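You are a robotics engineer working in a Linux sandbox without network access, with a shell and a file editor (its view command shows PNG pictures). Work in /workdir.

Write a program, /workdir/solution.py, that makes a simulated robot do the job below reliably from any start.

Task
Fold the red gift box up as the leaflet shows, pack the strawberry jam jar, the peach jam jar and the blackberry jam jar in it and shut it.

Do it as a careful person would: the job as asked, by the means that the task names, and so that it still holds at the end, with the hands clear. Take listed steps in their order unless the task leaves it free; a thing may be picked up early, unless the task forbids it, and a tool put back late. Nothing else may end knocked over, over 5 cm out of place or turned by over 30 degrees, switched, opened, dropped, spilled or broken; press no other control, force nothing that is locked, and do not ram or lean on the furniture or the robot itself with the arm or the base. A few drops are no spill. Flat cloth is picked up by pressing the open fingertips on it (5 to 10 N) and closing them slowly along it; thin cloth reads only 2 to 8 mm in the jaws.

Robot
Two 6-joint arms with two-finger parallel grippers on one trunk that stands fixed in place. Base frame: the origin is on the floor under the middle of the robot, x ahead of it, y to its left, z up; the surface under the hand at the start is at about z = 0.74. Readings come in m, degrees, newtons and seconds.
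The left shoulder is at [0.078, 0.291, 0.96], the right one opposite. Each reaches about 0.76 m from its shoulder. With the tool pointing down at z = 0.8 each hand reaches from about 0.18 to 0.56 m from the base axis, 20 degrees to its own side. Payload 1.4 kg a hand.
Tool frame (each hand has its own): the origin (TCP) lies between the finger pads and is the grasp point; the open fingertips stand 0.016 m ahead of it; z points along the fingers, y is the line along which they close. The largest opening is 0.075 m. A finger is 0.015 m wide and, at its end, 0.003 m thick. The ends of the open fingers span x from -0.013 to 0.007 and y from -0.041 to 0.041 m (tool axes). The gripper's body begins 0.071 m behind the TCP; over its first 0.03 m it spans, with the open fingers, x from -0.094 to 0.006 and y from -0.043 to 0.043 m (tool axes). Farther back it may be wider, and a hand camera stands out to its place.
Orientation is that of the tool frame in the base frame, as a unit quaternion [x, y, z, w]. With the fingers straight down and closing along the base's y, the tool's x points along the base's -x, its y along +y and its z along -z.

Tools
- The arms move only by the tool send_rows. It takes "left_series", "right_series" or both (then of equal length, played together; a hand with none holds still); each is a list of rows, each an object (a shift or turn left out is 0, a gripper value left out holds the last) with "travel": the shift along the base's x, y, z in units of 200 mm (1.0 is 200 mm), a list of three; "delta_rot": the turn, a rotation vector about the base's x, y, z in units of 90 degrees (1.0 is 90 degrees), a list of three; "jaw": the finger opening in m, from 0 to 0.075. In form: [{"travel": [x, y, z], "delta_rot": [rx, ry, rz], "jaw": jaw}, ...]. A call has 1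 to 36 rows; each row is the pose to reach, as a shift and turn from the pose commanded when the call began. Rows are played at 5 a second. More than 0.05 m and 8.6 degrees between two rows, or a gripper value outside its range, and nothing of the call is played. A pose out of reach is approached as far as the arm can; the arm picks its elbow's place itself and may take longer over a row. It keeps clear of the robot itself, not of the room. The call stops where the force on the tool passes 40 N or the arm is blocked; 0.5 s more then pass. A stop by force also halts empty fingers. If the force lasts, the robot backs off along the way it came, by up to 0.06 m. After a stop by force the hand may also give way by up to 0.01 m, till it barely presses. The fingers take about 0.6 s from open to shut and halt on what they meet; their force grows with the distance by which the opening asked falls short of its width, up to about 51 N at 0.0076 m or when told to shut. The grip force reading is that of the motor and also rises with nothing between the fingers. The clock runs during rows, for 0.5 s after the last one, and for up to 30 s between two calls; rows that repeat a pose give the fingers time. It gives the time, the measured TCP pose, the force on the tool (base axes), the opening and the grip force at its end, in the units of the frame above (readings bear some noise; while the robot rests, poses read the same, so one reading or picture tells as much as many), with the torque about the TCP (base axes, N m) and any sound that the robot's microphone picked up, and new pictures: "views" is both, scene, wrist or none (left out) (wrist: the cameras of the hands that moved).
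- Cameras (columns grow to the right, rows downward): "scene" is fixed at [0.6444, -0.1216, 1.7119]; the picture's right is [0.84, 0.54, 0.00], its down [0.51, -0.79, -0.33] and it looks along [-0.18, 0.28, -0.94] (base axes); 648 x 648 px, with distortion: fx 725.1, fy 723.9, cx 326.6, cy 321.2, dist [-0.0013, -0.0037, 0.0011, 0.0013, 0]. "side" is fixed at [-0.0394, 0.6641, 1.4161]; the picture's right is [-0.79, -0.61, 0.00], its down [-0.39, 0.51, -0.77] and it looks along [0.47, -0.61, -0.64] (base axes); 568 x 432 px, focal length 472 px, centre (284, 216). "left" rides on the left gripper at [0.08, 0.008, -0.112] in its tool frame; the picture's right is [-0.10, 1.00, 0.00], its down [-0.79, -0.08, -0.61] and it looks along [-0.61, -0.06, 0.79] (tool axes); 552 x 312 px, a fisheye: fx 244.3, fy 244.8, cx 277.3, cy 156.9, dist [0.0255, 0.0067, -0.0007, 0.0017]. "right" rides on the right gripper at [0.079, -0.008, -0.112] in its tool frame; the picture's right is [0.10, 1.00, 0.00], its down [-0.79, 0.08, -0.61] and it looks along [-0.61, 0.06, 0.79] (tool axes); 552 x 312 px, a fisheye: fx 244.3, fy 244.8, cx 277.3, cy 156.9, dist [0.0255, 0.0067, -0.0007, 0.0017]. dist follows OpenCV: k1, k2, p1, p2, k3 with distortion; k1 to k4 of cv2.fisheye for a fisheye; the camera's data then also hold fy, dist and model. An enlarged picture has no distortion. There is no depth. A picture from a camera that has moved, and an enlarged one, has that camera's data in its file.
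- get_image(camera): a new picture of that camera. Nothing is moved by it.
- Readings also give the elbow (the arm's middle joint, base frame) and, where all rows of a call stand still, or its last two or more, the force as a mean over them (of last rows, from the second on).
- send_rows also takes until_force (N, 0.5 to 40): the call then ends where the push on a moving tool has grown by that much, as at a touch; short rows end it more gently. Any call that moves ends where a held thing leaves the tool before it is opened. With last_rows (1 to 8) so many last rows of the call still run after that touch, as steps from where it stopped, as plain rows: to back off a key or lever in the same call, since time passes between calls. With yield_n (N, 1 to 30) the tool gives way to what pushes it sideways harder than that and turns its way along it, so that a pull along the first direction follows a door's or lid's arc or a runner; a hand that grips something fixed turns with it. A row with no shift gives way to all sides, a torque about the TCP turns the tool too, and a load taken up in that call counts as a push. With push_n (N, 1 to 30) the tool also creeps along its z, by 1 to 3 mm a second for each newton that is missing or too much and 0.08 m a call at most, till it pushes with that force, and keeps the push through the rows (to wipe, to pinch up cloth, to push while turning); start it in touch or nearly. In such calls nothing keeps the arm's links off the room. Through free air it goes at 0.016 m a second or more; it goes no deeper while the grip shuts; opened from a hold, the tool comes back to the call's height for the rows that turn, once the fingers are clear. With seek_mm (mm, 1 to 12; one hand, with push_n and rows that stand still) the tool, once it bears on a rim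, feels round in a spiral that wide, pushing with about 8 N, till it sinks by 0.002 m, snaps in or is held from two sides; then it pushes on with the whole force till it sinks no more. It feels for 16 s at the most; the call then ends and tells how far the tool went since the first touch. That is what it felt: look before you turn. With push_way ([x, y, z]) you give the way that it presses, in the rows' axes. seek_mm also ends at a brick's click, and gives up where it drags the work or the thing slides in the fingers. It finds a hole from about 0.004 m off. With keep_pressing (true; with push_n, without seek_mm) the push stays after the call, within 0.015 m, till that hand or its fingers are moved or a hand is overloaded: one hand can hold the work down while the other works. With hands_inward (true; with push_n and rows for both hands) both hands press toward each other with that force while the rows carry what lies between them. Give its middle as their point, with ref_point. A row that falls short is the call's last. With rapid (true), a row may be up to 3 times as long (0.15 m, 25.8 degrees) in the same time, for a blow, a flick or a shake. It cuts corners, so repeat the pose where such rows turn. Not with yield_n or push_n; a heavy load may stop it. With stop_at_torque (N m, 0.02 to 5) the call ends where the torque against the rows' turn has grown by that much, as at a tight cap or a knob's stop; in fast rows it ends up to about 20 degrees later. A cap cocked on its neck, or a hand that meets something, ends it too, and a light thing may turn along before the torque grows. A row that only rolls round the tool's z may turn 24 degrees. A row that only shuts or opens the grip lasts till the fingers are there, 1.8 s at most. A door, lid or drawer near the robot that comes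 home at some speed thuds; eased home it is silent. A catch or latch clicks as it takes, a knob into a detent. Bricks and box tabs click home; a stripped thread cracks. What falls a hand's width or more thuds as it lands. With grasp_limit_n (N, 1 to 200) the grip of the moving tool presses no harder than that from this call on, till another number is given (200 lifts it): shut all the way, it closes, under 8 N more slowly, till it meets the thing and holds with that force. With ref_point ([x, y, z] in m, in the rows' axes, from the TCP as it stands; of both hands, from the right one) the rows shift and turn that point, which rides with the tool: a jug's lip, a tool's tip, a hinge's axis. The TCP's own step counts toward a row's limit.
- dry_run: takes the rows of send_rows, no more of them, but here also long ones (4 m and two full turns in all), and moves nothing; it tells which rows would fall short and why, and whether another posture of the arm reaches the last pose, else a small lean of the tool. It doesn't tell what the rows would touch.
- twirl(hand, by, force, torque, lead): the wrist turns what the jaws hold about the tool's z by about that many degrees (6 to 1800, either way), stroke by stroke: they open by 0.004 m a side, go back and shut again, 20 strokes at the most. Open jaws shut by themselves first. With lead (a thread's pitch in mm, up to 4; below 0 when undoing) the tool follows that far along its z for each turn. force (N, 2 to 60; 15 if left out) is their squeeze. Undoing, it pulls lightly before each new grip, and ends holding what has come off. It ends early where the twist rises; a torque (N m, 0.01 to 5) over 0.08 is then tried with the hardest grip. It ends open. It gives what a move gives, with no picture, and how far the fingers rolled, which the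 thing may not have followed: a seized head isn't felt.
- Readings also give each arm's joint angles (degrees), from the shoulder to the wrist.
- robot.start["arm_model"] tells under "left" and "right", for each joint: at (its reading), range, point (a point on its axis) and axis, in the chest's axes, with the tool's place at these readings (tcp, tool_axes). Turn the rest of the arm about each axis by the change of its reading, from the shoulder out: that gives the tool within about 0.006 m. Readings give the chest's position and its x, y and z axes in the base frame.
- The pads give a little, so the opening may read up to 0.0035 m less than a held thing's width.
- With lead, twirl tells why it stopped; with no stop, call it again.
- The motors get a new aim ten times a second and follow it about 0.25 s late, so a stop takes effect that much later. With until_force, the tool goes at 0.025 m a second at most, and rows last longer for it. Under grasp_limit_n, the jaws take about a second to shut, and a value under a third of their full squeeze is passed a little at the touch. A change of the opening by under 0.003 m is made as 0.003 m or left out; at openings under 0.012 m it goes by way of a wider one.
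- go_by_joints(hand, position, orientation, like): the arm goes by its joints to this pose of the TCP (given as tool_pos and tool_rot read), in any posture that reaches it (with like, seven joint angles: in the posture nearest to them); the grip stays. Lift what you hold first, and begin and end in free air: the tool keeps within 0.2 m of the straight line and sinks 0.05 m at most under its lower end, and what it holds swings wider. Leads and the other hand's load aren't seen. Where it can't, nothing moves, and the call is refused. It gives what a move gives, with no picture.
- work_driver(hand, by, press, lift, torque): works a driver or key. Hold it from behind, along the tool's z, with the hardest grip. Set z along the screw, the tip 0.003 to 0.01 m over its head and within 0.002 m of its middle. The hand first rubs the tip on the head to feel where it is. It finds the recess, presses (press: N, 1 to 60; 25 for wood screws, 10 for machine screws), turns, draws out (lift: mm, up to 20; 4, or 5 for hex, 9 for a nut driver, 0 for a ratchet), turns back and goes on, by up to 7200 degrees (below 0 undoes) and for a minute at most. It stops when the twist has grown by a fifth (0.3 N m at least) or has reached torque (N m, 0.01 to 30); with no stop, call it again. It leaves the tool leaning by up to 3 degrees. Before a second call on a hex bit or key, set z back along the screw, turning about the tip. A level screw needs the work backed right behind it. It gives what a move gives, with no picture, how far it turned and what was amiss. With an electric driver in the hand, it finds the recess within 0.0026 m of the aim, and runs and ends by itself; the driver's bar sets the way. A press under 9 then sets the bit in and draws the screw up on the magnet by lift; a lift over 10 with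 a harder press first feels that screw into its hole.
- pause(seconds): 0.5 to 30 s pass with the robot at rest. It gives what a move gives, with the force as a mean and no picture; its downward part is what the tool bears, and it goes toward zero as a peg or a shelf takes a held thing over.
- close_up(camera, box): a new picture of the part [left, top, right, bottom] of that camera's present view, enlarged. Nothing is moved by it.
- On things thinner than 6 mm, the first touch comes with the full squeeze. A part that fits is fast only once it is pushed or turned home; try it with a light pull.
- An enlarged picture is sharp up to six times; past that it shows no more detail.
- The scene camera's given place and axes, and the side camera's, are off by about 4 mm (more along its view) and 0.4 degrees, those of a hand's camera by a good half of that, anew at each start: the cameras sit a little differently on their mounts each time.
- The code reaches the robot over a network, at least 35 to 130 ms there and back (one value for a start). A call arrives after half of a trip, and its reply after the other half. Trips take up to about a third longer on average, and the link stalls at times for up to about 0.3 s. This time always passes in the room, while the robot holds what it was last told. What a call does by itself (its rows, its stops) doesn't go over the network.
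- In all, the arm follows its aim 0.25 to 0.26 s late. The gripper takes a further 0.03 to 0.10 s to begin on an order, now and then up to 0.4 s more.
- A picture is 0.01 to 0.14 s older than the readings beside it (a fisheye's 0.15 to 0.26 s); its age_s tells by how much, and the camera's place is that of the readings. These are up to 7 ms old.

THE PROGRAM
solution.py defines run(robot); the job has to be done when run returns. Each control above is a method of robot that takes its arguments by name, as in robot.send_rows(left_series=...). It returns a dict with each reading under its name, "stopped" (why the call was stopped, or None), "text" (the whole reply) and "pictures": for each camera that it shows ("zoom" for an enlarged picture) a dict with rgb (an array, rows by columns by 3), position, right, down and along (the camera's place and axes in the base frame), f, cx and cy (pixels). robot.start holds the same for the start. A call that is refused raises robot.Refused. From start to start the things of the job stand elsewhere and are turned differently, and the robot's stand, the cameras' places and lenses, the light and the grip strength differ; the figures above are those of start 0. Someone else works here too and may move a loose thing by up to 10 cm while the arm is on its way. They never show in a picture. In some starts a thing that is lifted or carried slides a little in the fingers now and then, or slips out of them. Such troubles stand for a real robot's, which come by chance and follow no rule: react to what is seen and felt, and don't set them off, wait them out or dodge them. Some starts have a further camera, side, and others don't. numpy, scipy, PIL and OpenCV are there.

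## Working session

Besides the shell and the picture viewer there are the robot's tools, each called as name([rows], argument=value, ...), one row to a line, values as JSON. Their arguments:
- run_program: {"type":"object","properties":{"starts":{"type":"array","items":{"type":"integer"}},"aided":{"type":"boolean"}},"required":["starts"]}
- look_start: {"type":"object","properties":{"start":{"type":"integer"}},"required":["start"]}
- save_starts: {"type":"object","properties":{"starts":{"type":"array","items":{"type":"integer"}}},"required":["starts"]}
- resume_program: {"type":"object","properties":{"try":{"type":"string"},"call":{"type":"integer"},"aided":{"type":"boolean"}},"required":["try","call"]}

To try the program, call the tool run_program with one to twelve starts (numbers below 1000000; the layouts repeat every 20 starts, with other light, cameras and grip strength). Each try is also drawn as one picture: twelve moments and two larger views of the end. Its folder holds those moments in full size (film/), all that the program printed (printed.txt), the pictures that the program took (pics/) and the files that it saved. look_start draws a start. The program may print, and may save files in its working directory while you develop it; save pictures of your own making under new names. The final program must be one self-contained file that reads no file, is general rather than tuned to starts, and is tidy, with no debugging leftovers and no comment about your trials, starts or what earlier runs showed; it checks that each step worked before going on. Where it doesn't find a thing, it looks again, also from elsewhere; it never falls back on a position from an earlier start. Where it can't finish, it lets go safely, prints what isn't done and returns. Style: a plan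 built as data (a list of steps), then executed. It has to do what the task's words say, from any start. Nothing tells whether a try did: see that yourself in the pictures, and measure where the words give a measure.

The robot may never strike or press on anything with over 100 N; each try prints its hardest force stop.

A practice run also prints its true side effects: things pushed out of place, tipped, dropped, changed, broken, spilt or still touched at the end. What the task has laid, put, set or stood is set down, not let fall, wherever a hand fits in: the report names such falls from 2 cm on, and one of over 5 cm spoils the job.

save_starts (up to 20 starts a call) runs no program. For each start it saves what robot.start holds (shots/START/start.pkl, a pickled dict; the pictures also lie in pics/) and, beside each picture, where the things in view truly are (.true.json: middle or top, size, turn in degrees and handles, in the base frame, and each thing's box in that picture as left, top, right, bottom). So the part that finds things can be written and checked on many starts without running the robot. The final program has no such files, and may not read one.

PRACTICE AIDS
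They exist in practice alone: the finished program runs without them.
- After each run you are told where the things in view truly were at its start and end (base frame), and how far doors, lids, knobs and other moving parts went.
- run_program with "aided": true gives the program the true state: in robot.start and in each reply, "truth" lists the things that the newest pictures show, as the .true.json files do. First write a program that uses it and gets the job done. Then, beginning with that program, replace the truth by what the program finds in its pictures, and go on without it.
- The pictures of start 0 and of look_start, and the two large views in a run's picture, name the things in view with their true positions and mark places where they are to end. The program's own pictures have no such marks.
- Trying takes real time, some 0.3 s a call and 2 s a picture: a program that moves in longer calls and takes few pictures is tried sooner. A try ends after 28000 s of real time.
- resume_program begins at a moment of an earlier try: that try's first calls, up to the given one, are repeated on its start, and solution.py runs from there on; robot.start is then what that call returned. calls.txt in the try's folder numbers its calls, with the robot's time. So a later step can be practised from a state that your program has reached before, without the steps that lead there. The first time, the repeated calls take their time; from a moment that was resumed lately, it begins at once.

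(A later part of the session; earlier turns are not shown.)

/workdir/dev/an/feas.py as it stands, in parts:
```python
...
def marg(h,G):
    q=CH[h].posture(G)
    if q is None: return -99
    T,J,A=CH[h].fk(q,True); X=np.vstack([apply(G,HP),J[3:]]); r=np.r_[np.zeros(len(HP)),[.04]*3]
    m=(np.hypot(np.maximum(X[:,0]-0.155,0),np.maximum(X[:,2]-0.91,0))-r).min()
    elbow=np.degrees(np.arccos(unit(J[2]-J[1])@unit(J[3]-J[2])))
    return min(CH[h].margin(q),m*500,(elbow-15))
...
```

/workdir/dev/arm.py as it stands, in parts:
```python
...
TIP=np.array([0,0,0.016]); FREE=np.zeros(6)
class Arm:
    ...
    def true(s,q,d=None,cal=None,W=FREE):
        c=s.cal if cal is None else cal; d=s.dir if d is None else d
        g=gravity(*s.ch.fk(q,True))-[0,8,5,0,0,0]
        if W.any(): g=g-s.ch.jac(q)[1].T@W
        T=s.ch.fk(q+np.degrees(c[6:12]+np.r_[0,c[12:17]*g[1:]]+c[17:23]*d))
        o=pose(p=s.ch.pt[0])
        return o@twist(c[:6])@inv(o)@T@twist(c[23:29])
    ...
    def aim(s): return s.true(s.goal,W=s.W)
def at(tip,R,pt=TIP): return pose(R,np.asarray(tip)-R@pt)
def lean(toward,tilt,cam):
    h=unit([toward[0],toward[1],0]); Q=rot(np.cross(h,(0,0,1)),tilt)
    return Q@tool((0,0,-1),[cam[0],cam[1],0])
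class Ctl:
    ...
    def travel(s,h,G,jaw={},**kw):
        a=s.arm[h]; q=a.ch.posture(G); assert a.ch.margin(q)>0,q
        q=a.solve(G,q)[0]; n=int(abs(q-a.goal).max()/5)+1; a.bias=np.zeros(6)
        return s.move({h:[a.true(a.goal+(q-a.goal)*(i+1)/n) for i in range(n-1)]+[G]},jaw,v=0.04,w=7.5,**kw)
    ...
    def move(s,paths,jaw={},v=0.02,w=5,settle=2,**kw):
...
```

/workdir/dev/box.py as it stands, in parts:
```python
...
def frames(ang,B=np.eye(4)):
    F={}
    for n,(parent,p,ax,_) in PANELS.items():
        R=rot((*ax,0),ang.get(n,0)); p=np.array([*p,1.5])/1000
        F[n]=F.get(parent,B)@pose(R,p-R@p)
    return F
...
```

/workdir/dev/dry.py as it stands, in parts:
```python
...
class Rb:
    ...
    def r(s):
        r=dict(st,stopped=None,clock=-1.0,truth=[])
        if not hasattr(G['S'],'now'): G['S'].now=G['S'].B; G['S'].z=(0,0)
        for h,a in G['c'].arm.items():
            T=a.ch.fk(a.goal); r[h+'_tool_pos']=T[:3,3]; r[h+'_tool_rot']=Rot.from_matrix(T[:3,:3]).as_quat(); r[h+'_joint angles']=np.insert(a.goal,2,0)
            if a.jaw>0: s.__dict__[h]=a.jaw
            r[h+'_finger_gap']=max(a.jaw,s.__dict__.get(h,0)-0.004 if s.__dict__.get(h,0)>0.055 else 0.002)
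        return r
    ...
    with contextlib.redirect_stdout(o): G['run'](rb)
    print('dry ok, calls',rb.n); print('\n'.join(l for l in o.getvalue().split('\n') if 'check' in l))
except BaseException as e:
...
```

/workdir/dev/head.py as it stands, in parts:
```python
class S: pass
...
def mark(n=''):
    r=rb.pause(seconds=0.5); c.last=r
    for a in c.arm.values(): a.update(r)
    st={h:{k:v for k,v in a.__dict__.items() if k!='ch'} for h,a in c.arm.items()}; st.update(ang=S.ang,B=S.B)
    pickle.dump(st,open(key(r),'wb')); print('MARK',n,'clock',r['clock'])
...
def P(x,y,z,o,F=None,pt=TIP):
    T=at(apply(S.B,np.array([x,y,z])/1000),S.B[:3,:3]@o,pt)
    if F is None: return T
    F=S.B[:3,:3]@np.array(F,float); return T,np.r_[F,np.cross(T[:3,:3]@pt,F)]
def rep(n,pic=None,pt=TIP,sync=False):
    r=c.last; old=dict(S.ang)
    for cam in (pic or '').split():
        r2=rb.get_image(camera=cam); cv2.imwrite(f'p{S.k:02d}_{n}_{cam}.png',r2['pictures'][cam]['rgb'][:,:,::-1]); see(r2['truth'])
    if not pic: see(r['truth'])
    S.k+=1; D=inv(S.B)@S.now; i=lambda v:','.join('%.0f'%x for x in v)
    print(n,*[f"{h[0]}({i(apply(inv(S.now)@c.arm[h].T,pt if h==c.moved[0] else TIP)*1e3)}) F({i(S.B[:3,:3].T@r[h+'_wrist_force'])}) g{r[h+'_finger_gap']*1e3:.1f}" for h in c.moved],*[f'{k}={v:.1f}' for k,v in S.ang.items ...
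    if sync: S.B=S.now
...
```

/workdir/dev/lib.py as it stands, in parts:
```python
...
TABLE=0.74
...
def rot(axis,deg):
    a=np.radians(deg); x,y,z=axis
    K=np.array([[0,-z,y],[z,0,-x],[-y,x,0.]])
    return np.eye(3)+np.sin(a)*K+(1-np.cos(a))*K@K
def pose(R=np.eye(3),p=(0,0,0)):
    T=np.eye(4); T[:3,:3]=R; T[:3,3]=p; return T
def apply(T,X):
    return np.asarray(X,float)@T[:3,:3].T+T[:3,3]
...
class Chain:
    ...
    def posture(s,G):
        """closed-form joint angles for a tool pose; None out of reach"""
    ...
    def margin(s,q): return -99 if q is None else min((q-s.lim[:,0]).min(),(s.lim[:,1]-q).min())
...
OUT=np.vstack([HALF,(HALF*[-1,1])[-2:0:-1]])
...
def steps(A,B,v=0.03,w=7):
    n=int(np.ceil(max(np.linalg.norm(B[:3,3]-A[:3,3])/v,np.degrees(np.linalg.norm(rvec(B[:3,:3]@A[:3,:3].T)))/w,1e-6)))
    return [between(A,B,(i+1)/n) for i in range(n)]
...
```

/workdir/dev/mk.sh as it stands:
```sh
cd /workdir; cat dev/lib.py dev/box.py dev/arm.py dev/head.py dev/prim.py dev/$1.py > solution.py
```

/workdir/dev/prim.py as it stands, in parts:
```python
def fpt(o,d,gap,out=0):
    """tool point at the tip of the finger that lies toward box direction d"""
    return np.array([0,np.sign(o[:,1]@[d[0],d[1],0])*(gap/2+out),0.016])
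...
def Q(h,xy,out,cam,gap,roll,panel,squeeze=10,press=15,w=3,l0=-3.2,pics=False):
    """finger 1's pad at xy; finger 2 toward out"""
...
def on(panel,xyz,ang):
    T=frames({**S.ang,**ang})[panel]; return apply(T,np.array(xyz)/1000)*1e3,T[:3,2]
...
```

```bash
cd /workdir; cat >> dev/prim.py <<'EOF'
def up(h,dz,jaw=None,**kw):
    a=c.arm[h]; c.move({h:[pose(a.aim[:3,:3],a.aim[:3,3]+[0,0,dz])]},jaw={h:jaw} if jaw is not None else {},**kw)
def drag(h,x,y,yaw,cam=(0,-1),o=None,press=10):
    o=lean((1,0),0,cam) if o is None else o; F=(0,0,-press); B0=S.B; B1=pose(rot((0,0,1),yaw),(x,y,TABLE))
    c.travel(h,P(0,0,70,o),{h:0.06}); c.move({h:[P(0,0,8,o)]}); c.move({h:[P(0,0,3,o),P(0,0,3,o,F)]},v=0.003); rep('dragpress')
    path=[]
    for S.B in steps(B0,B1,0.012,4): path.append(P(0,0,3,o,F))
    c.move({h:path}); rep('dragged'); c.move({h:[P(0,0,3,o)]}); up(h,0.07); rep('lifted','scene',sync=True)
EOF
cat > dev/e13.py <<'EOF'
def main():
    h='left'; out=(0,-1); cam=(-1,0)
    drag(h,0.37,0.2,-15); mark()
    c.travel(h,P(-25,-75,60,lean(out,0,cam)))
    o,pt,xy=Q(h,(-25,-42),out,cam,0.068,(12,27,42,55),'front',l0=-3.2)
    mark()
    c.move({h:[P(-25,-60,50,o(30),pt=pt)]})
    def grip(a,r=35,z=1.5,F=None,rel=90,pt=TIP):
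        p,n=on('front',(-25,-46.6-r,z),{'front':a}); return P(*p,o(a-rel),F,pt)
    c.move({h:[P(-25,-120,70,o(-50)),grip(40,62),grip(40)]},jaw={h:0.03},v=0.01); rep('straddle')
    c.move({h:[grip(40)]},jaw={h:0},grasp_limit_n=30,settle=5); rep('pinch','left',sync=True); mark()
    for a0,a in ((45,70),(75,100),(105,125),(130,145)):
        c.move({h:[grip(b,F=(0,0,-6)) for b in np.arange(a0,a+1,5)]},w=4); rep(f'to{a}',sync=True)
    mark()
    for g,rel in ((0.008,100),(0.014,112),(0.02,125),(0.03,145)):
        pt=fpt(o(0),out,g); c.move({h:[grip(148,z=0,pt=pt,rel=rel,F=(0,0,-5))]},jaw={h:g},grasp_limit_n=200); rep('opened',pt=pt)
    for a in (155,160,165):
        c.move({h:[grip(a,z=0,rel=a,pt=pt,F=(0,0,-6))]},v=0.002,settle=3); rep(f'push{a}',pt=pt)
    c.move({h:[grip(a,z=0,rel=a,pt=pt,r=40) for a in (150,130,120,110)]+[grip(100,z=0,rel=100,pt=pt,r=70)]},jaw={h:0.05}); up(h,0.05); rep('free','scene'); mark()
EOF
sh dev/mk.sh e13; python3 dev/dry.py
```

```text
dry ok, calls 14
```

```bash
cd /workdir; sed -i "s/if 'check' in l))/if 'check' in l or 'ABORT' in l or 'IK' in l))/" dev/dry.py; python3 dev/dry.py
```

```text
dry ok, calls 14
IK miss left 0.006254141692321582 [ 26.463   62.0752  76.2965  88.      71.8808 -72.3173]
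ABORT
```

```bash
cd /workdir; cat > /tmp/f3.py <<'EOF'
exec(open('/workdir/dev/an/feas.py').read().split("if __name__")[0])
def PP(B,x,y,z,o,pt=TIP): return at(apply(B,np.array([x,y,z])/1000),B[:3,:3]@o,pt)
def front(B,cam,x=-25):
    o=lambda l:lean((0,-1),l,cam)
    P=[PP(B,x,-70,4,o(0)),PP(B,x,-55,20,o(55)),PP(B,x,-90,40,o(-50)),PP(B,x,-18,22,o(55))]
    return [round(marg('left',G)) for G in P]
def back(B,cam,x=0):
    o=lambda l:lean((0,1),l,cam)
    P=[PP(B,x,220,4,o(0)),PP(B,x,205,20,o(55)),PP(B,x,235,35,o(-50))]
    for a in (45,90,120,148):
        p=apply(frames({'back':a,'tuck':15})['tuck'],[x/1000,0.23,0])*1e3; P.append(PP(B,*p,o(min(a+15-90,55))))
    return [round(marg('left',G)) for G in P]
for x,y in ((0.34,0.15),(0.34,0.22),(0.38,0.15),(0.38,0.22),(0.43,0.2),(0.43,0.3)):
    for yaw in (-30,-15,0,15):
        B=pose(rot((0,0,1),yaw),(x,y,.74)); print(x,y,yaw,front(B,(-1,0)),back(B,(-1,0)))
EOF
python3 /tmp/f3.py
```

```text
[[-148.  -88.    2.  -88.    2. -118.]
 [ 173.  118.  175.   88.  178.  118.]] [[0.06   0.2999 0.9191]
 [0.0768 0.2891 0.96  ]
 [0.1455 0.2451 1.2111]
 [0.3578 0.1094 1.222 ]
 [0.3914 0.0879 1.1482]
 [0.3583 0.1092 1.1127]]
0.34 0.15 -30 [21, 37, 0, 31] [44, 34, -99, -2, 19, 5, -6]
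0.34 0.15 -15 [23, 33, -2, 34] [52, 33, -6, 12, 16, -9, -99]
0.34 0.15 0 [30, 30, -25, 30] [43, 36, 16, 24, 12, -24, -99]
0.34 0.15 15 [41, 25, -99, 20] [16, 31, 0, 33, 9, -99, -99]
0.34 0.22 -30 [21, 29, 0, 20] [43, 38, -99, -10, 24, 18, 0]
0.34 0.22 -15 [23, 36, 7, 37] [49, 34, -99, 4, 21, 5, -6]
0.34 0.22 0 [30, 30, 0, 30] [43, 33, 1, 15, 17, -7, -25]
0.34 0.22 15 [41, 25, -15, 20] [16, 32, 0, 25, 14, -18, -99]
0.38 0.15 -30 [41, 31, 10, 22] [37, 35, -99, -99, 17, 5, -7]
0.38 0.15 -15 [43, 33, -7, 34] [46, 33, -99, 6, 13, -13, -99]
0.38 0.15 0 [49, 34, -99, 33] [53, 36, 11, 21, 9, -99, -99]
0.38 0.15 15 [47, 40, -99, 37] [36, 26, 20, 33, 6, -99, -99]
0.38 0.22 -30 [41, 21, 10, 13] [35, 39, -99, -99, 22, 19, 11]
0.38 0.22 -15 [43, 36, 13, 30] [43, 34, -99, -3, 18, 3, -9]
0.38 0.22 0 [50, 33, -6, 34] [51, 33, -6, 12, 14, -12, -99]
0.38 0.22 15 [52, 35, -99, 33] [36, 37, 17, 24, 11, -33, -99]
0.43 0.2 -30 [51, 12, 27, 3] [10, 38, -99, -99, 16, 15, 6]
0.43 0.2 -15 [48, 34, 3, 25] [34, 34, -99, -99, 11, -6, -99]
0.43 0.2 0 [45, 33, -99, 33] [44, 33, -99, 8, 7, -99, -99]
0.43 0.2 15 [43, 36, -99, 34] [53, 28, 19, 25, 3, -99, -99]
0.43 0.3 -30 [55, -1, 35, -12] [-99, 45, -99, -99, 23, 36, 33]
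0.43 0.3 -15 [53, 15, 28, 6] [20, 38, -99, -99, 18, 16, 8]
0.43 0.3 0 [50, 35, 6, 27] [37, 34, -99, -15, 13, -3, -27]
0.43 0.3 15 [47, 33, -99, 33] [46, 33, -13, 10, 9, -99, -99]
```

```bash
cd /workdir; cat > /tmp/f3.py <<'EOF'
exec(open('/workdir/dev/an/feas.py').read().split("if __name__")[0])
def PP(B,x,y,z,o,pt=TIP): return at(apply(B,np.array([x,y,z])/1000),B[:3,:3]@o,pt)
def front(B,psi,x=-25):
    o=lambda l,psi=0:rot((-1,0,0),l)@lean((-1,0),psi,(-1,0))
    P=[PP(B,x,-70,4,o(0)),PP(B,x,-55,20,o(55)),PP(B,x,-95,42,o(-50,psi)),PP(B,x,-18,22,o(55,psi))]
    return [round(marg('left',G)) for G in P]
def back(B,psi,x=0):
    o=lambda l,psi=0:rot((1,0,0),l)@lean((-1,0),psi,(-1,0))
    P=[PP(B,x,220,4,o(0)),PP(B,x,205,20,o(55)),PP(B,x,235,35,o(-50,psi))]
    for a in (45,90,120,148):
        p=apply(frames({'back':a,'tuck':15})['tuck'],[x/1000,0.23,0])*1e3; P.append(PP(B,*p,o(min(a+15-90,55),psi)))
    return [round(marg('left',G)) for G in P]
for x,y in ((0.33,0.15),(0.33,0.22),(0.38,0.15),(0.38,0.22),(0.43,0.2),(0.43,0.3)):
    for yaw in (-30,-15,0):
        B=pose(rot((0,0,1),yaw),(x,y,.74)); print(x,y,yaw,*[max([(min(f(B,p)),p,f(B,p)) for p in (0,10,20,30,40)]) for f in (front,back)])
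EOF
python3 /tmp/f3.py | tail -18
```

```text
0.33 0.15 -30 (0, 10, [16, 36, 0, 19]) (-99, 40, [46, 34, -99, -99, -31, -99, -99])
0.33 0.15 -15 (-3, 0, [18, 33, -3, 34]) (-31, 0, [53, 33, -4, 13, 16, -8, -31])
0.33 0.15 0 (-24, 0, [25, 25, -24, 25]) (-99, 40, [38, 36, -25, -16, -27, -99, -99])
0.33 0.22 -30 (1, 20, [16, 30, 1, 3]) (-99, 40, [45, 38, -99, -99, -20, -24, -28])
0.33 0.22 -15 (4, 10, [18, 35, 4, 25]) (-99, 40, [51, 34, -99, -99, -22, -34, -99])
0.33 0.22 0 (0, 0, [25, 25, 0, 25]) (-22, 0, [38, 33, 2, 16, 17, -6, -22])
0.38 0.15 -30 (8, 0, [41, 31, 8, 22]) (-99, 40, [37, 35, -99, -99, -99, -99, -99])
0.38 0.15 -15 (-8, 0, [43, 33, -8, 34]) (-99, 40, [46, 33, -99, -99, -99, -99, -99])
0.38 0.15 0 (-99, 40, [49, 34, -99, -12]) (-99, 40, [53, 36, -99, -37, -99, -99, -99])
0.38 0.22 -30 (8, 0, [41, 21, 8, 13]) (-99, 40, [35, 39, -99, -99, -99, -39, -99])
0.38 0.22 -15 (11, 0, [43, 36, 11, 30]) (-99, 40, [43, 34, -99, -99, -99, -99, -99])
0.38 0.22 0 (-8, 0, [50, 33, -8, 34]) (-99, 40, [51, 33, -99, -99, -99, -99, -99])
0.43 0.2 -30 (3, 0, [51, 12, 26, 3]) (-99, 40, [10, 38, -99, -99, -99, -99, -99])
0.43 0.2 -15 (1, 0, [48, 34, 1, 25]) (-99, 40, [34, 34, -99, -99, -99, -99, -99])
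0.43 0.2 0 (-99, 40, [45, 33, -99, -99]) (-99, 40, [44, 33, -99, -99, -99, -99, -99])
0.43 0.3 -30 (-12, 0, [55, -1, 33, -12]) (-99, 40, [-99, 45, -99, -99, -99, -35, -37])
0.43 0.3 -15 (6, 0, [53, 15, 27, 6]) (-99, 40, [20, 38, -99, -99, -99, -99, -99])
0.43 0.3 0 (4, 0, [50, 35, 4, 27]) (-99, 40, [37, 34, -99, -99, -99, -99, -99])
```

```bash
cd /workdir; sed -i 's/for p in (0,10,20,30,40)/for p in (0,-10,-20,-30,-40)/' /tmp/f3.py; python3 /tmp/f3.py | tail -18
```

```text
0.33 0.15 -30 (0, 0, [16, 36, 0, 33]) (-4, -20, [46, 34, -4, 24, 44, 26, -1])
0.33 0.15 -15 (0, -10, [18, 33, 0, 27]) (0, -30, [53, 33, 34, 41, 43, 17, 0])
0.33 0.15 0 (0, -30, [25, 25, 0, 0]) (1, -40, [38, 36, 5, 5, 27, 9, 1])
0.33 0.22 -30 (0, 0, [16, 30, 0, 22]) (-13, -30, [45, 38, -13, 24, 42, 17, -9])
0.33 0.22 -15 (1, 0, [18, 35, 1, 38]) (0, -20, [51, 34, 3, 26, 43, 27, 0])
0.33 0.22 0 (8, -10, [25, 25, 8, 14]) (9, -30, [38, 33, 10, 16, 41, 20, 9])
0.38 0.15 -30 (8, 0, [41, 31, 8, 22]) (1, -40, [37, 35, 22, 41, 44, 22, 1])
0.38 0.15 -15 (11, -20, [43, 33, 11, 32]) (16, -30, [46, 33, 33, 48, 53, 30, 16])
0.38 0.15 0 (9, -30, [49, 34, 9, 20]) (5, -40, [53, 36, 28, 30, 40, 27, 5])
0.38 0.22 -30 (8, 0, [41, 21, 8, 13]) (-99, 0, [35, 39, -99, -99, 22, 19, 11])
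0.38 0.22 -15 (17, -10, [43, 36, 17, 34]) (13, -40, [43, 34, 29, 41, 40, 24, 13])
0.38 0.22 0 (22, -30, [50, 33, 22, 22]) (25, -40, [51, 33, 28, 30, 40, 31, 25])
0.43 0.2 -30 (12, -10, [51, 12, 27, 19]) (-99, 0, [10, 38, -99, -99, 16, 15, 6])
0.43 0.2 -15 (31, -20, [48, 34, 36, 31]) (25, -40, [34, 34, 28, 43, 51, 36, 25])
0.43 0.2 0 (25, -30, [45, 33, 25, 34]) (25, -40, [44, 33, 28, 48, 54, 31, 25])
0.43 0.3 -30 (-1, -10, [55, -1, 27, 1]) (-99, 0, [-99, 45, -99, -99, 23, 36, 33])
0.43 0.3 -15 (15, -10, [53, 15, 38, 21]) (-99, 0, [20, 38, -99, -99, 18, 16, 8])
0.43 0.3 0 (31, -20, [50, 35, 36, 31]) (24, -40, [37, 34, 28, 43, 48, 35, 24])
```

```bash
cd /workdir; cat /tmp/lay.py | head -40; python3 -c "
import json
for t in json.load(open('shots/10/pics/000_scene.true.json')):
    if 'gift box ' not in t['name']: print(t)
"; ls /tmp/*.png | head -30
```

```text
import json,glob,pickle,numpy as np,cv2
exec(open('/workdir/dev/lib.py').read())
names=set(); tiles=[]
for s in range(20):
    th={}
    for f in glob.glob(f'/workdir/shots/{s}/pics/*.true.json'):
        for t in json.load(open(f))['things']: th[t['name']]=t
    names|=set(th)
    st=pickle.load(open(f'/workdir/shots/{s}/start.pkl','rb')); p=st['pictures']['scene']
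    X,Y=np.meshgrid(np.arange(0.80,0.0,-0.0032),np.arange(0.62,-0.45,-0.0032),indexing='ij')
    uv=project(p,np.c_[X.ravel(),Y.ravel(),np.full(X.size,0.74)]).astype('f4').reshape(*X.shape,2)
    im=cv2.remap(p['rgb'],uv[...,0],uv[...,1],cv2.INTER_LINEAR)[:,:,::-1].copy()
    px=lambda x,y:(int((0.62-y)/0.0032),int((0.8-x)/0.0032))
    for y in (0.3,-0.3): cv2.circle(im,px(0.06,y),4,(0,255,255),-1)
    cv2.line(im,px(0.15,0.62),px(0.15,-0.45),(0,255,255),1); cv2.drawMarker(im,px(0.33,0),(0,255,0),0,8)
    b=th['red gift box']; cv2.putText(im,f"{s} {b['centre'][0]:.2f},{b['centre'][1]:.2f},{b['yaw']:.0f}{' S' if 'side' in st['pictures'] else ''}",(2,14),0,0.5,(255,255,255),1)
    tiles.append(im)
cv2.imwrite('/tmp/lay.png',np.vstack([np.hstack(tiles[i:i+4]) for i in range(0,20,4)]))
print([n for n in names if 'gift' not in n])
/tmp/a.png
/tmp/b.png
/tmp/f0.png
/tmp/f1.png
/tmp/f2.png
/tmp/f3.png
/tmp/f4.png
/tmp/f5.png
/tmp/f6.png
/tmp/f7.png
/tmp/f8.png
/tmp/ha.png
/tmp/hb.png
/tmp/lay.png
/tmp/m.png
/tmp/m0.png
/tmp/m10.png
/tmp/p02_lifted_scene.png
/tmp/p05_upright_scene.png
/tmp/p07_wait_scene.png
/tmp/p08_off_scene.png
/tmp/p09_off_scene.png
/tmp/p09_pinch_left.png
/tmp/p10_upright_scene.png
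/tmp/p17_end_scene.png
/tmp/p19_free_scene.png
/tmp/p20_free_scene.png
/tmp/p21_free_scene.png
/tmp/p23_free_scene.pngTraceback (most recent call last):
  File "<string>", line 4, in <module>
    if 'gift box ' not in t['name']: print(t)
                          ~^^^^^^^^
TypeError: string indices must be integers, not 'str'
```

View /tmp/lay.png

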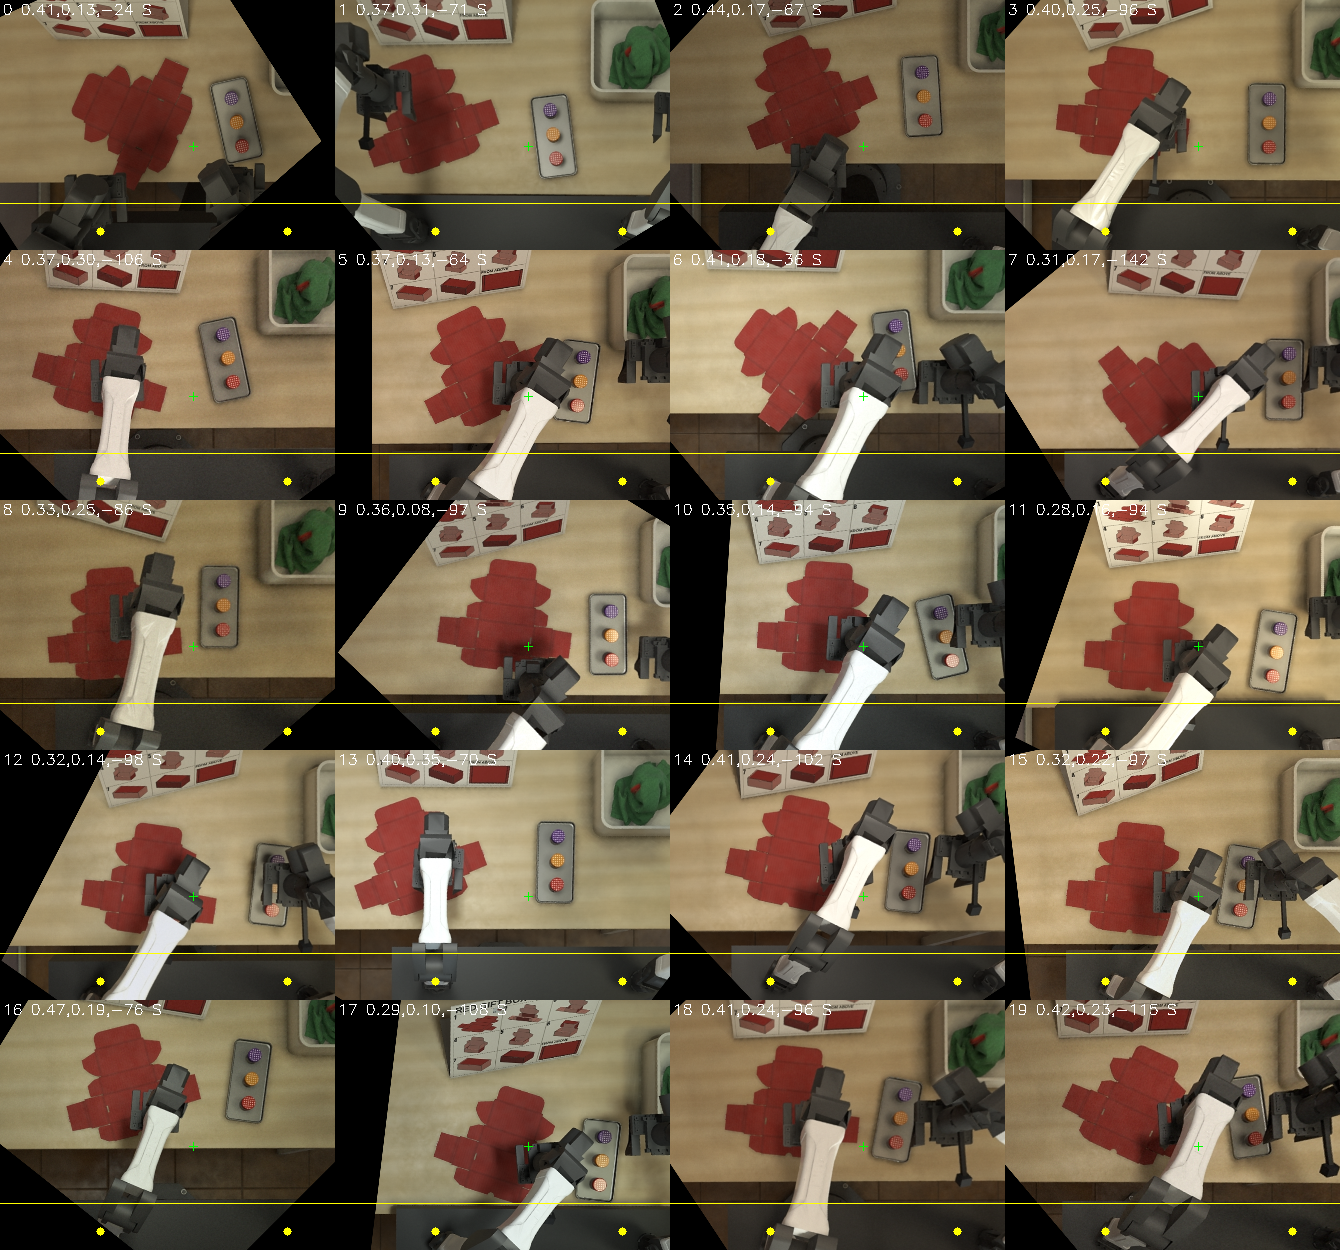

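```bash
cd /workdir; python3 -c "
import json
for t in json.load(open('shots/10/pics/000_scene.true.json'))['things']:
    if 'gift box ' not in t['name'] or 'front wall' in t['name']: print(t)
"
```

```text
{'name': 'red gift box', 'centre': [0.349, 0.135, 0.741], 'size': [0.181, 0.093, 0.003], 'yaw': -94.0, 'tilt': 0, 'foot_top_z': [0.74, 0.743], 'box': [295, 389, 358, 482]}
{'name': 'strawberry jam jar', 'centre': [0.284, -0.252, 0.761], 'size': [0.042, 0.042, 0.035], 'yaw': -77.0, 'tilt': 0, 'foot_top_z': [0.744, 0.779], 'box': [337, 171, 363, 201]}
{'name': 'peach jam jar', 'centre': [0.357, -0.235, 0.761], 'size': [0.042, 0.042, 0.035], 'yaw': -77.0, 'tilt': 0, 'foot_top_z': [0.744, 0.779], 'box': [294, 185, 319, 213]}
{'name': 'blackberry jam jar', 'centre': [0.43, -0.218, 0.761], 'size': [0.042, 0.042, 0.035], 'yaw': -77.0, 'tilt': 0, 'foot_top_z': [0.744, 0.779], 'box': [250, 195, 276, 226]}
{'name': 'tasting jar tray', 'centre': [0.357, -0.235, 0.746], 'size': [0.12, 0.26, 0.013], 'yaw': -77.0, 'tilt': 0, 'foot_top_z': [0.74, 0.753], 'box': [225, 153, 389, 253]}
{'name': 'red gift box front wall', 'centre': [0.274, 0.14, 0.741], 'moves': 'turns', 'axis': [0.07, 1.0, 0.0], 'pivot': [0.303, 0.138, 0.741], 'now': 0.0, 'shut_open': [90.0, 0.0], 'box': [356, 380, 396, 480]}
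```

```bash
cd /workdir; python3 - <<'EOF'
s=open('dev/e13.py').read()
s=s.replace("drag(h,0.37,0.2,-15)","drag(h,0.375,0.22,-5)")
s=s.replace("    c.move({h:[P(-25,-60,50,o(30),pt=pt)]})\n","    c.move({h:[P(-25,-60,50,o(30),pt=pt)]})\n    o=lambda l,psi=25:rot((-1,0,0),l)@lean((1,0),psi,cam)\n")
s=s.replace("P(-25,-120,70,o(-50)),","P(-25,-115,60,o(-30)),")
s=s.replace("pt=fpt(o(0),out,g); c.move({h:[grip(148,z=0,pt=pt,rel=rel,F=(0,0,-5))]}","pt=fpt(o(0),out,g); c.move({h:[grip(148,z=0,pt=pt,rel=rel,F=(0,0,-5))]}")
open('dev/e13.py','w').write(s)
EOF
sh dev/mk.sh e13; python3 dev/dry.py
```

```text
dry ok, calls 14
IK miss left 0.006254141692409439 [ 26.463   62.0752  76.2965  88.      71.8808 -72.3173]
ABORT
```

```bash
cd /workdir; python3 - <<'EOF'
s=open('dev/dry.py').read()
s=s.replace("    print('dry ok, calls',rb.n);","    if 'ABORT' in o.getvalue(): print('\\n'.join(l[:100] for l in o.getvalue().split('\\n')[-5:]))\n    print('dry ok, calls',rb.n);")
open('dev/dry.py','w').write(s)
EOF
python3 dev/dry.py
```

```text
roll27 S0.1 l(-25,-44,5) F(1,0,-0) g64.0 box -0,0,0,1,0 
roll42 S0.1 l(-25,-44,5) F(1,0,-0) g64.0 box -0,0,0,1,0 
IK miss left 0.006254141692409439 [ 26.463   62.0752  76.2965  88.      71.8808 -72.3173]
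ABORT

dry ok, calls 14
IK miss left 0.006254141692409439 [ 26.463   62.0752  76.2965  88.      71.8808 -72.3173]
ABORT
```

```bash
cd /workdir; sed -i "s/        if not hasattr(G\['S'\],'now'): G\['S'\].now=G\['S'\].B; G\['S'\].z=(0,0)/        G['S'].now=G['S'].B; G['S'].z=(0,0)/" dev/dry.py; python3 dev/dry.py
```

```text
dry ok, calls 32
```

run_program(starts=[10], aided=true)

```text
start 10: the program ran to its end; ended at 46 s after 19 calls; force stops 0; side effects: gift is still touched; gift front is still touched; picture: runs/033_start10/film.png
truly, at the start (base frame, m): red gift box middle [0.349, 0.135, 0.741], turned -94.0 degrees; strawberry jam jar middle [0.284, -0.252, 0.761], turned -77.0 degrees; red gift box inside top [0.353, 0.135, 0.743], turned -94.0 degrees; peach jam jar middle [0.357, -0.235, 0.761], turned -77.0 degrees; blackberry jam jar middle [0.43, -0.218, 0.761], turned -77.0 degrees; tasting jar tray middle [0.357, -0.235, 0.746], turned -77.0 degrees; red gift box front wall middle [0.274, 0.14, 0.741], turned to 0.0 degrees (shut 90.0, open 0.0); red gift box right front ear middle [0.268, 0.033, 0.741], turned to -0.0 degrees (shut 90.0, open 0.0); red gift box right outer wall middle [0.341, 0.015, 0.741], turned to -0.0 degrees (shut 90.0, open 0.0); red gift box right inner wall middle [0.336, -0.049, 0.741], turned to -0.0 degrees (shut 90.0, open 0.0); red gift box back wall middle [0.425, 0.13, 0.741], turned to -0.0 degrees (shut 90.0, open 0.0); red gift box right wall top middle [0.338, -0.017, 0.741], turned to -0.0 degrees (shut 90.0, open 0.0); red gift box right back ear middle [0.415, 0.022, 0.741], turned to 0.0 degrees (shut 90.0, open 0.0); red gift box left front ear middle [0.283, 0.247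, 0.741], turned to -0.0 degrees (shut 90.0, open 0.0); red gift box left outer wall middle [0.358, 0.255, 0.741], turned to -0.0 degrees (shut 90.0, open 0.0); red gift box left back ear middle [0.43, 0.237, 0.741], turned to 0.0 degrees (shut 90.0, open 0.0)
truly, at the end (base frame, m): red gift box middle [0.343, 0.164, 0.741], turned -94.0 degrees; strawberry jam jar middle [0.284, -0.252, 0.761], turned -77.0 degrees; red gift box inside top [0.347, 0.164, 0.743], turned -94.0 degrees; peach jam jar middle [0.357, -0.235, 0.761], turned -77.0 degrees; blackberry jam jar middle [0.43, -0.218, 0.761], turned -77.0 degrees; red gift box front wall middle [0.276, 0.169, 0.761], turned to 44.0 degrees (shut 90.0, open 0.0); red gift box left front ear middle [0.284, 0.276, 0.761], turned to 0.0 degrees (shut 90.0, open 0.0); red gift box left outer wall middle [0.35, 0.284, 0.742], turned to 0.1 degrees (shut 90.0, open 0.0); red gift box right front ear middle [0.27, 0.061, 0.761], turned to 0.0 degrees (shut 90.0, open 0.0); red gift box back wall middle [0.419, 0.16, 0.742], turned to -0.0 degrees (shut 90.0, open 0.0); red gift box left wall top middle [0.353, 0.317, 0.742], turned to -0.0 degrees (shut 90.0, open 0.0); red gift box left back ear middle [0.423, 0.267, 0.742], turned to 0.0 degrees (shut 90.0, open 0.0); red gift box right outer wall middle [0.336, 0.045, 0.742], turned to 0.1 degrees (shut 90.0, open 0.0); red gift box left inner wall middle [0.354, 0.348, 0.742], turned to -0.0 degrees (shut 90.0, open 0.0); red gift box right back ear middle [0.41, 0.053, 0.742], turned to 0.0 degrees (shut 90.0, open 0.0); red gift box right wall top middle [0.333, 0.012, 0.742], turned to 0.0 degrees (shut 90.0, open 0.0)
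truly, parts that move: red gift box front wall turns from 90 (shut) to 0 (open) degrees: 0 at the start, 0 to 44 on the way, 44 at the end; red gift box right front ear turns from 90 (shut) to 0 (open) degrees: -0 at the start, -0 to -0 on the way, 0 at the end; red gift box right outer wall turns from 90 (shut) to 0 (open) degrees: -0 at the start, -0 to 0.1 on the way, 0.1 at the end; red gift box right inner wall turns from 90 (shut) to 0 (open) degrees: -0 at the start, -0 to -0 on the way, -0 at the end; red gift box back wall turns from 90 (shut) to 0 (open) degrees: -0 at the start, -0 to -0 on the way, -0 at the end; red gift box right wall top turns from 90 (shut) to 0 (open) degrees: -0 at the start, -0 to -0 on the way, 0 at the end; red gift box right back ear turns from 90 (shut) to 0 (open) degrees: 0 at the start, 0 to 0 on the way, 0 at the end; red gift box left front ear turns from 90 (shut) to 0 (open) degrees: -0 at the start, -0 to -0 on the way, 0 at the end
dragpress l(-0,0,4) F(1,1,14) g60.1 box -0,0,0,1,0 
dragged l(-49,32,4) F(3,-4,8) g60.1 box -24,-60,-89,1,0 
lifted l(-55,27,74) F(-0,-0,-3) g60.1 box -24,-58,-89,1,0 
MARK  clock 16.8
press l(-25,-44,4) F(-2,1,17) g67.7 box -0,0,0,1,0 
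squeeze l(-24,-48,3) F(-0,1,17) g56.1 box -1,-3,0,2,0 
roll12 S7.3 l(-25,-49,4) F(-0,-5,15) g55.8 front=14.0 box 0,-3,0,1,0 
roll27 S9.5 l(-24,-48,5) F(0,-5,16) g54.5 front=29.3 box 0,-3,0,1,0 
roll42 S9.3 l(-23,-47,5) F(-1,-4,16) g54.5 front=44.0 box 0,-3,0,1,0 
IK miss left 0.0039584803866947755 [ 22.8551  61.6447  80.4269  88.      73.9247 -75.5521]
ABORT
```

```bash
cd /workdir; python3 - <<'EOF'
s=open('dev/prim.py').read()
i=s.index('def drag')
s=s[:i]+'''def drag(h,x,y,yaw,cam=(-1,0),px=-80,press=10):
    o=lean((1,0),0,cam); F=(0,0,-press); B0=S.B; B1=pose(rot((0,0,1),yaw),(x,y,TABLE))
    c.travel(h,P(px,0,70,o),{h:0.075}); c.move({h:[P(px,0,8,o)]}); c.move({h:[P(px,0,3,o),P(px,0,3,o,F)]},v=0.003); rep('dragpress')
    path=[]
    for S.B in steps(B0,B1,0.012,4): path.append(P(px,0,3,o,F))
    for i in range(0,len(path),8): c.move({h:path[i:i+8]}); rep('dragged')
    c.move({h:[P(px,0,3,o)]}); up(h,0.07); rep('lifted','scene',sync=True)
'''
open('dev/prim.py','w').write(s)
EOF
sh dev/mk.sh e13; python3 dev/dry.py
```

```text
dry ok, calls 34
```

run_program(starts=[10], aided=true)

```text
start 10: the program ran to its end; ended at 46 s after 20 calls; force stops 0; side effects: gift front is still touched; picture: runs/034_start10/film.png
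truly, at the start (base frame, m): red gift box middle [0.349, 0.135, 0.741], turned -94.0 degrees; strawberry jam jar middle [0.284, -0.252, 0.761], turned -77.0 degrees; red gift box inside top [0.353, 0.135, 0.743], turned -94.0 degrees; peach jam jar middle [0.357, -0.235, 0.761], turned -77.0 degrees; blackberry jam jar middle [0.43, -0.218, 0.761], turned -77.0 degrees; tasting jar tray middle [0.357, -0.235, 0.746], turned -77.0 degrees; red gift box front wall middle [0.274, 0.14, 0.741], turned to 0.0 degrees (shut 90.0, open 0.0); red gift box right front ear middle [0.268, 0.033, 0.741], turned to -0.0 degrees (shut 90.0, open 0.0); red gift box right outer wall middle [0.341, 0.015, 0.741], turned to -0.0 degrees (shut 90.0, open 0.0); red gift box right inner wall middle [0.336, -0.049, 0.741], turned to -0.0 degrees (shut 90.0, open 0.0); red gift box back wall middle [0.425, 0.13, 0.741], turned to -0.0 degrees (shut 90.0, open 0.0); red gift box right wall top middle [0.338, -0.017, 0.741], turned to -0.0 degrees (shut 90.0, open 0.0); red gift box right back ear middle [0.415, 0.022, 0.741], turned to 0.0 degrees (shut 90.0, open 0.0); red gift box left front ear middle [0.283, 0.247, 0.741], turned to -0.0 degrees (shut 90.0, open 0.0); red gift box left outer wall middle [0.358, 0.255, 0.741], turned to -0.0 degrees (shut 90.0, open 0.0); red gift box left back ear middle [0.43, 0.237, 0.741], turned to 0.0 degrees (shut 90.0, open 0.0)
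truly, at the end (base frame, m): red gift box middle [0.352, 0.122, 0.741], turned -84.0 degrees; strawberry jam jar middle [0.284, -0.252, 0.761], turned -77.0 degrees; red gift box inside top [0.356, 0.123, 0.743], turned -84.0 degrees; peach jam jar middle [0.357, -0.235, 0.761], turned -77.0 degrees; blackberry jam jar middle [0.43, -0.218, 0.761], turned -77.0 degrees; red gift box front wall middle [0.284, 0.115, 0.761], turned to 42.5 degrees (shut 90.0, open 0.0); red gift box left front ear middle [0.274, 0.222, 0.76], turned to 0.1 degrees (shut 90.0, open 0.0); red gift box left outer wall middle [0.339, 0.242, 0.742], turned to 0.2 degrees (shut 90.0, open 0.0); red gift box right front ear middle [0.297, 0.008, 0.76], turned to 0.0 degrees (shut 90.0, open 0.0); red gift box back wall middle [0.427, 0.13, 0.742], turned to 0.1 degrees (shut 90.0, open 0.0); red gift box left wall top middle [0.336, 0.274, 0.742], turned to -0.0 degrees (shut 90.0, open 0.0); red gift box left back ear middle [0.414, 0.237, 0.742], turned to 0.1 degrees (shut 90.0, open 0.0); red gift box right outer wall middle [0.364, 0.003, 0.742], turned to 0.4 degrees (shut 90.0, open 0.0); red gift box left inner wall middle [0.332, 0.305, 0.742], turned to -0.0 degrees (shut 90.0, open 0.0); red gift box right back ear middle [0.437, 0.023, 0.742], turned to 0.0 degrees (shut 90.0, open 0.0); red gift box right wall top middle [0.368, -0.029, 0.742], turned to -0.0 degrees (shut 90.0, open 0.0)
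truly, parts that move: red gift box front wall turns from 90 (shut) to 0 (open) degrees: 0 at the start, 0 to 42.5 on the way, 42.5 at the end; red gift box right front ear turns from 90 (shut) to 0 (open) degrees: -0 at the start, -0 to -0 on the way, 0 at the end; red gift box right outer wall turns from 90 (shut) to 0 (open) degrees: -0 at the start, -0 to 0.5 on the way, 0.4 at the end; red gift box right inner wall turns from 90 (shut) to 0 (open) degrees: -0 at the start, -0 to -0 on the way, -0 at the end; red gift box back wall turns from 90 (shut) to 0 (open) degrees: -0 at the start, -0 to 0.1 on the way, 0.1 at the end; red gift box right wall top turns from 90 (shut) to 0 (open) degrees: -0 at the start, -0 to -0 on the way, -0 at the end; red gift box right back ear turns from 90 (shut) to 0 (open) degrees: 0 at the start, 0 to 0 on the way, 0 at the end; red gift box left front ear turns from 90 (shut) to 0 (open) degrees: -0 at the start, -0 to 0.1 on the way, 0.1 at the end
dragpress l(-79,-1,4) F(-0,-1,14) g74.6 box -0,0,0,1,0 
dragged l(-96,-4,7) F(5,1,10) g74.6 box -18,-87,-89,1,0 
dragged l(-111,-15,6) F(6,3,11) g74.2 box -17,-91,-84,2,0 
dragged l(-115,-28,5) F(-1,4,10) g74.6 box -14,-98,-79,2,0 
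lifted l(-113,-46,73) F(-0,0,-2) g74.9 box -13,-99,-79,2,0 
MARK  clock 21.9
press l(-25,-44,4) F(1,0,17) g67.7 box 0,0,0,2,0 
squeeze l(-24,-45,4) F(-0,-0,18) g60.4 outerR=0.5 box -0,-3,0,2,0 
roll12 S5.9 l(-25,-45,4) F(-1,-4,15) g59.7 front=15.3 box -0,-3,0,1,0 
roll27 S7.5 l(-24,-45,4) F(-1,-4,16) g57.1 front=30.4 box -0,-3,0,1,0 
roll42 S7.0 l(-25,-46,4) F(-2,-5,14) g53.8 front=42.5 box 1,-1,0,1,0 
IK miss left 0.015993354899360924 [ 25.7527  65.1044  71.7206  88.      64.5158 -66.262 ]
ABORT
```

```bash
cd /workdir
cat > dev/push.py <<'EOF'
MIDDLE=np.array([0,0.045]); GYRATION=0.125
EDGES=[((s*x/1000,y/1000),(s*nx,ny)) for s in (-1,1) for x,y,nx,ny in ((195,-41.6,0,1),(195,41.6,0,-1),(211,26,-1,0),(211,-26,-1,0),(129.4,-72,-1,0),(129.4,72,-1,0),
    (74.6,211,-1,0),(127.9,158,-1,0),(104,178.7,-0.33,-0.94),(40,245.2,0,-1),(30,-104.2,0,1),(75,-104.2,0,1))]
def turn(v,a): return np.stack([v[...,0]*np.cos(a)-v[...,1]*np.sin(a),v[...,0]*np.sin(a)+v[...,1]*np.cos(a)],-1)
def push_table(step=0.015,n=12):
    rows=[]
    for p,nrm in EDGES:
        for off in (-25,0,25):
            d=turn(np.array(nrm,float),np.radians(off)); r=p-MIDDLE; w=(r[0]*d[1]-r[1]*d[0])/GYRATION**2
            k=step/np.linalg.norm(d+w*np.array([-r[1],r[0]])); v=(d-w*np.array([-MIDDLE[1],MIDDLE[0]]))*k; a=w*k*np.arange(n+1)
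            xy=np.vstack([[0,0],np.cumsum(turn(v,(a[:-1]+a[1:])/2),0)]); rows.append((p,nrm,np.c_[xy,a]))
    return [np.array(x) for x in zip(*rows)]
PUSH_AT,PUSH_WAY,PUSH_MOVE=push_table()
def plan_pushes(now,goal,blank_ok,finger_ok,depth=4,beam=40):
    cost=lambda s:np.hypot(np.linalg.norm(s[...,:2]-goal[:2],axis=-1),(s[...,2]-goal[2])*0.15)
    states=np.array([now]); plans=[[]]; best=(cost(states)[0],[])
    for level in range(depth):
        s=states[:,None,None]; N=np.concatenate([s[...,:2]+turn(PUSH_MOVE[None,...,:2],s[...,2]),s[...,2:]+PUSH_MOVE[None,...,2:]],-1)
        ok=np.logical_and.accumulate(blank_ok(N)&finger_ok(N[...,:2]+turn((PUSH_AT-0.015*PUSH_WAY)[None,:,None],N[...,2])),-1)
        C=np.where(ok,cost(N),9); C[...,0]=9; keep=[]; seen=set()
        for i in zip(*np.unravel_index(np.argsort(C,None)[:2000],C.shape)):
            cell=tuple((N[i]/[0.025,0.025,0.15]).round())
            if C[i]<9 and cell not in seen and len(keep)<beam: seen.add(cell); keep.append(i)
        if not keep: break
        states=np.array([N[i] for i in keep]); plans=[plans[i[0]]+[i[1:]] for i in keep]
        if C[keep[0]]+0.008*(level+1)<best[0]: best=(C[keep[0]]+0.008*(level+1),plans[0])
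    return best
def flat(B): return np.array([*B[:2,3],np.arctan2(B[1,0],B[0,0])])
def lift(s): return pose(rot((0,0,1),np.degrees(s[2])),(*s[:2],TABLE))
def push(h,i,n,press=3):
    p,d=PUSH_AT[i]*1e3,PUSH_WAY[i]; B0=S.B; ch=c.arm[h].ch; F=(0,0,-press)
    def path(o):
        out=[]
        for m in PUSH_MOVE[i][:n+1]: S.B=B0@pose(rot((0,0,1),np.degrees(m[2])),(*m[:2],0)); out.append(P(*(p-3*d),0,o,F))
        S.B=B0; return out
    o=max((lean(d,0,(s*d[1],-s*d[0])) for s in (1,-1)),key=lambda o:min(ch.margin(ch.posture(G)) for G,_ in path(o)))
    c.travel(h,P(*(p-12*d),50,o),{h:0},grasp_limit_n=10); c.move({h:[P(*(p-12*d),5,o)]}); c.move({h:[P(*(p-12*d),0,o),P(*(p-12*d),0,o,F)]},v=0.003); rep('down')
    c.move({h:path(o)},v=0.008); S.B=B0@pose(rot((0,0,1),np.degrees(PUSH_MOVE[i][n][2])),(*PUSH_MOVE[i][n][:2],0)); rep('pushed')
    c.move({h:[P(*(p-8*d),3,o),P(*(p-8*d),50,o)]}); rep('lifted','scene',sync=True)
def shove(h,x,y,yaw):
    HULL=OUT[cv2.convexHull(OUT.astype('f4'),returnPoints=False)[:,0]]
    def blank_ok(N):
        X=N[...,None,:2]+turn(HULL,N[...,None,2]); return (X[...,0].max(-1)<0.61)&(X[...,1].min(-1)>-0.15)&(N[...,0]>0.28)
    finger_ok=lambda X:(X[...,0]>0.23)&(np.linalg.norm(X-[0.06,0.3],axis=-1)<0.52)
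    for k in range(5):
        e,plan=plan_pushes(flat(S.B),np.array([x,y,np.radians(yaw)]),blank_ok,finger_ok); print('check plan',flat(S.B),round(e,3),[(PUSH_AT[i],n) for i,n in plan])
        if not plan: break
        push(h,*plan[0])
EOF
sed -i 's#dev/prim.py#dev/prim.py dev/push.py#' dev/mk.sh; sed -i 's/drag(h,0.375,0.22,-5)/shove(h,0.375,0.22,-5)/' dev/e13.py; sh dev/mk.sh e13; time python3 dev/dry.py
```

```text
pushed l(-138,-123,-0) F(1,-0,-0) g2.0 box -11,58,-37,0,0 
lifted l(-195,50,50) F(1,-0,-0) g2.0 box -0,-0,-0,0,0 
check plan [ 0.3066  0.0939 -0.9864] 0.021 [(array([0.1279, 0.158 ]), np.int64(12)), (array([-0.03  , -0.1042]), np.int64(8))]

Traceback (most recent call last):
  File "/workdir/dev/dry.py", line 25, in <module>
    with contextlib.redirect_stdout(o): G['run'](rb)
                                        ~~~~~~~~^^^^
  File "<string>", line 317, in run
  File "<string>", line 413, in main
  File "<string>", line 410, in shove
  File "<string>", line 399, in push
  File "<string>", line 215, in travel
AssertionError: None

real	0m1.096s
user	0m0.945s
sys	0m0.169s
```

```bash
cd /workdir; sed -i 's/axis=-1)<0.52)/axis=-1)<0.48)/' dev/push.py; sh dev/mk.sh e13; time python3 dev/dry.py
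```

```text
dry ok, calls 41
check plan [ 0.349   0.135  -1.6406] 0.031 [(array([-0.195 ,  0.0416]), np.int64(12)), (array([0.1294, 0.072 ]), np.int64(7)), (array([ 0.03  , -0.1042]), np.int64(10))]
check plan [ 0.3004  0.1176 -0.9929] 0.023 [(array([0.1294, 0.072 ]), np.int64(7)), (array([ 0.03  , -0.1042]), np.int64(10))]
check plan [ 0.2895  0.1721 -0.6383] 0.015 [(array([ 0.03  , -0.1042]), np.int64(10))]
check plan [ 0.3752  0.2242 -0.122 ] 0.007 []
real	0m1.852s
user	0m1.975s
sys	0m0.076s
```

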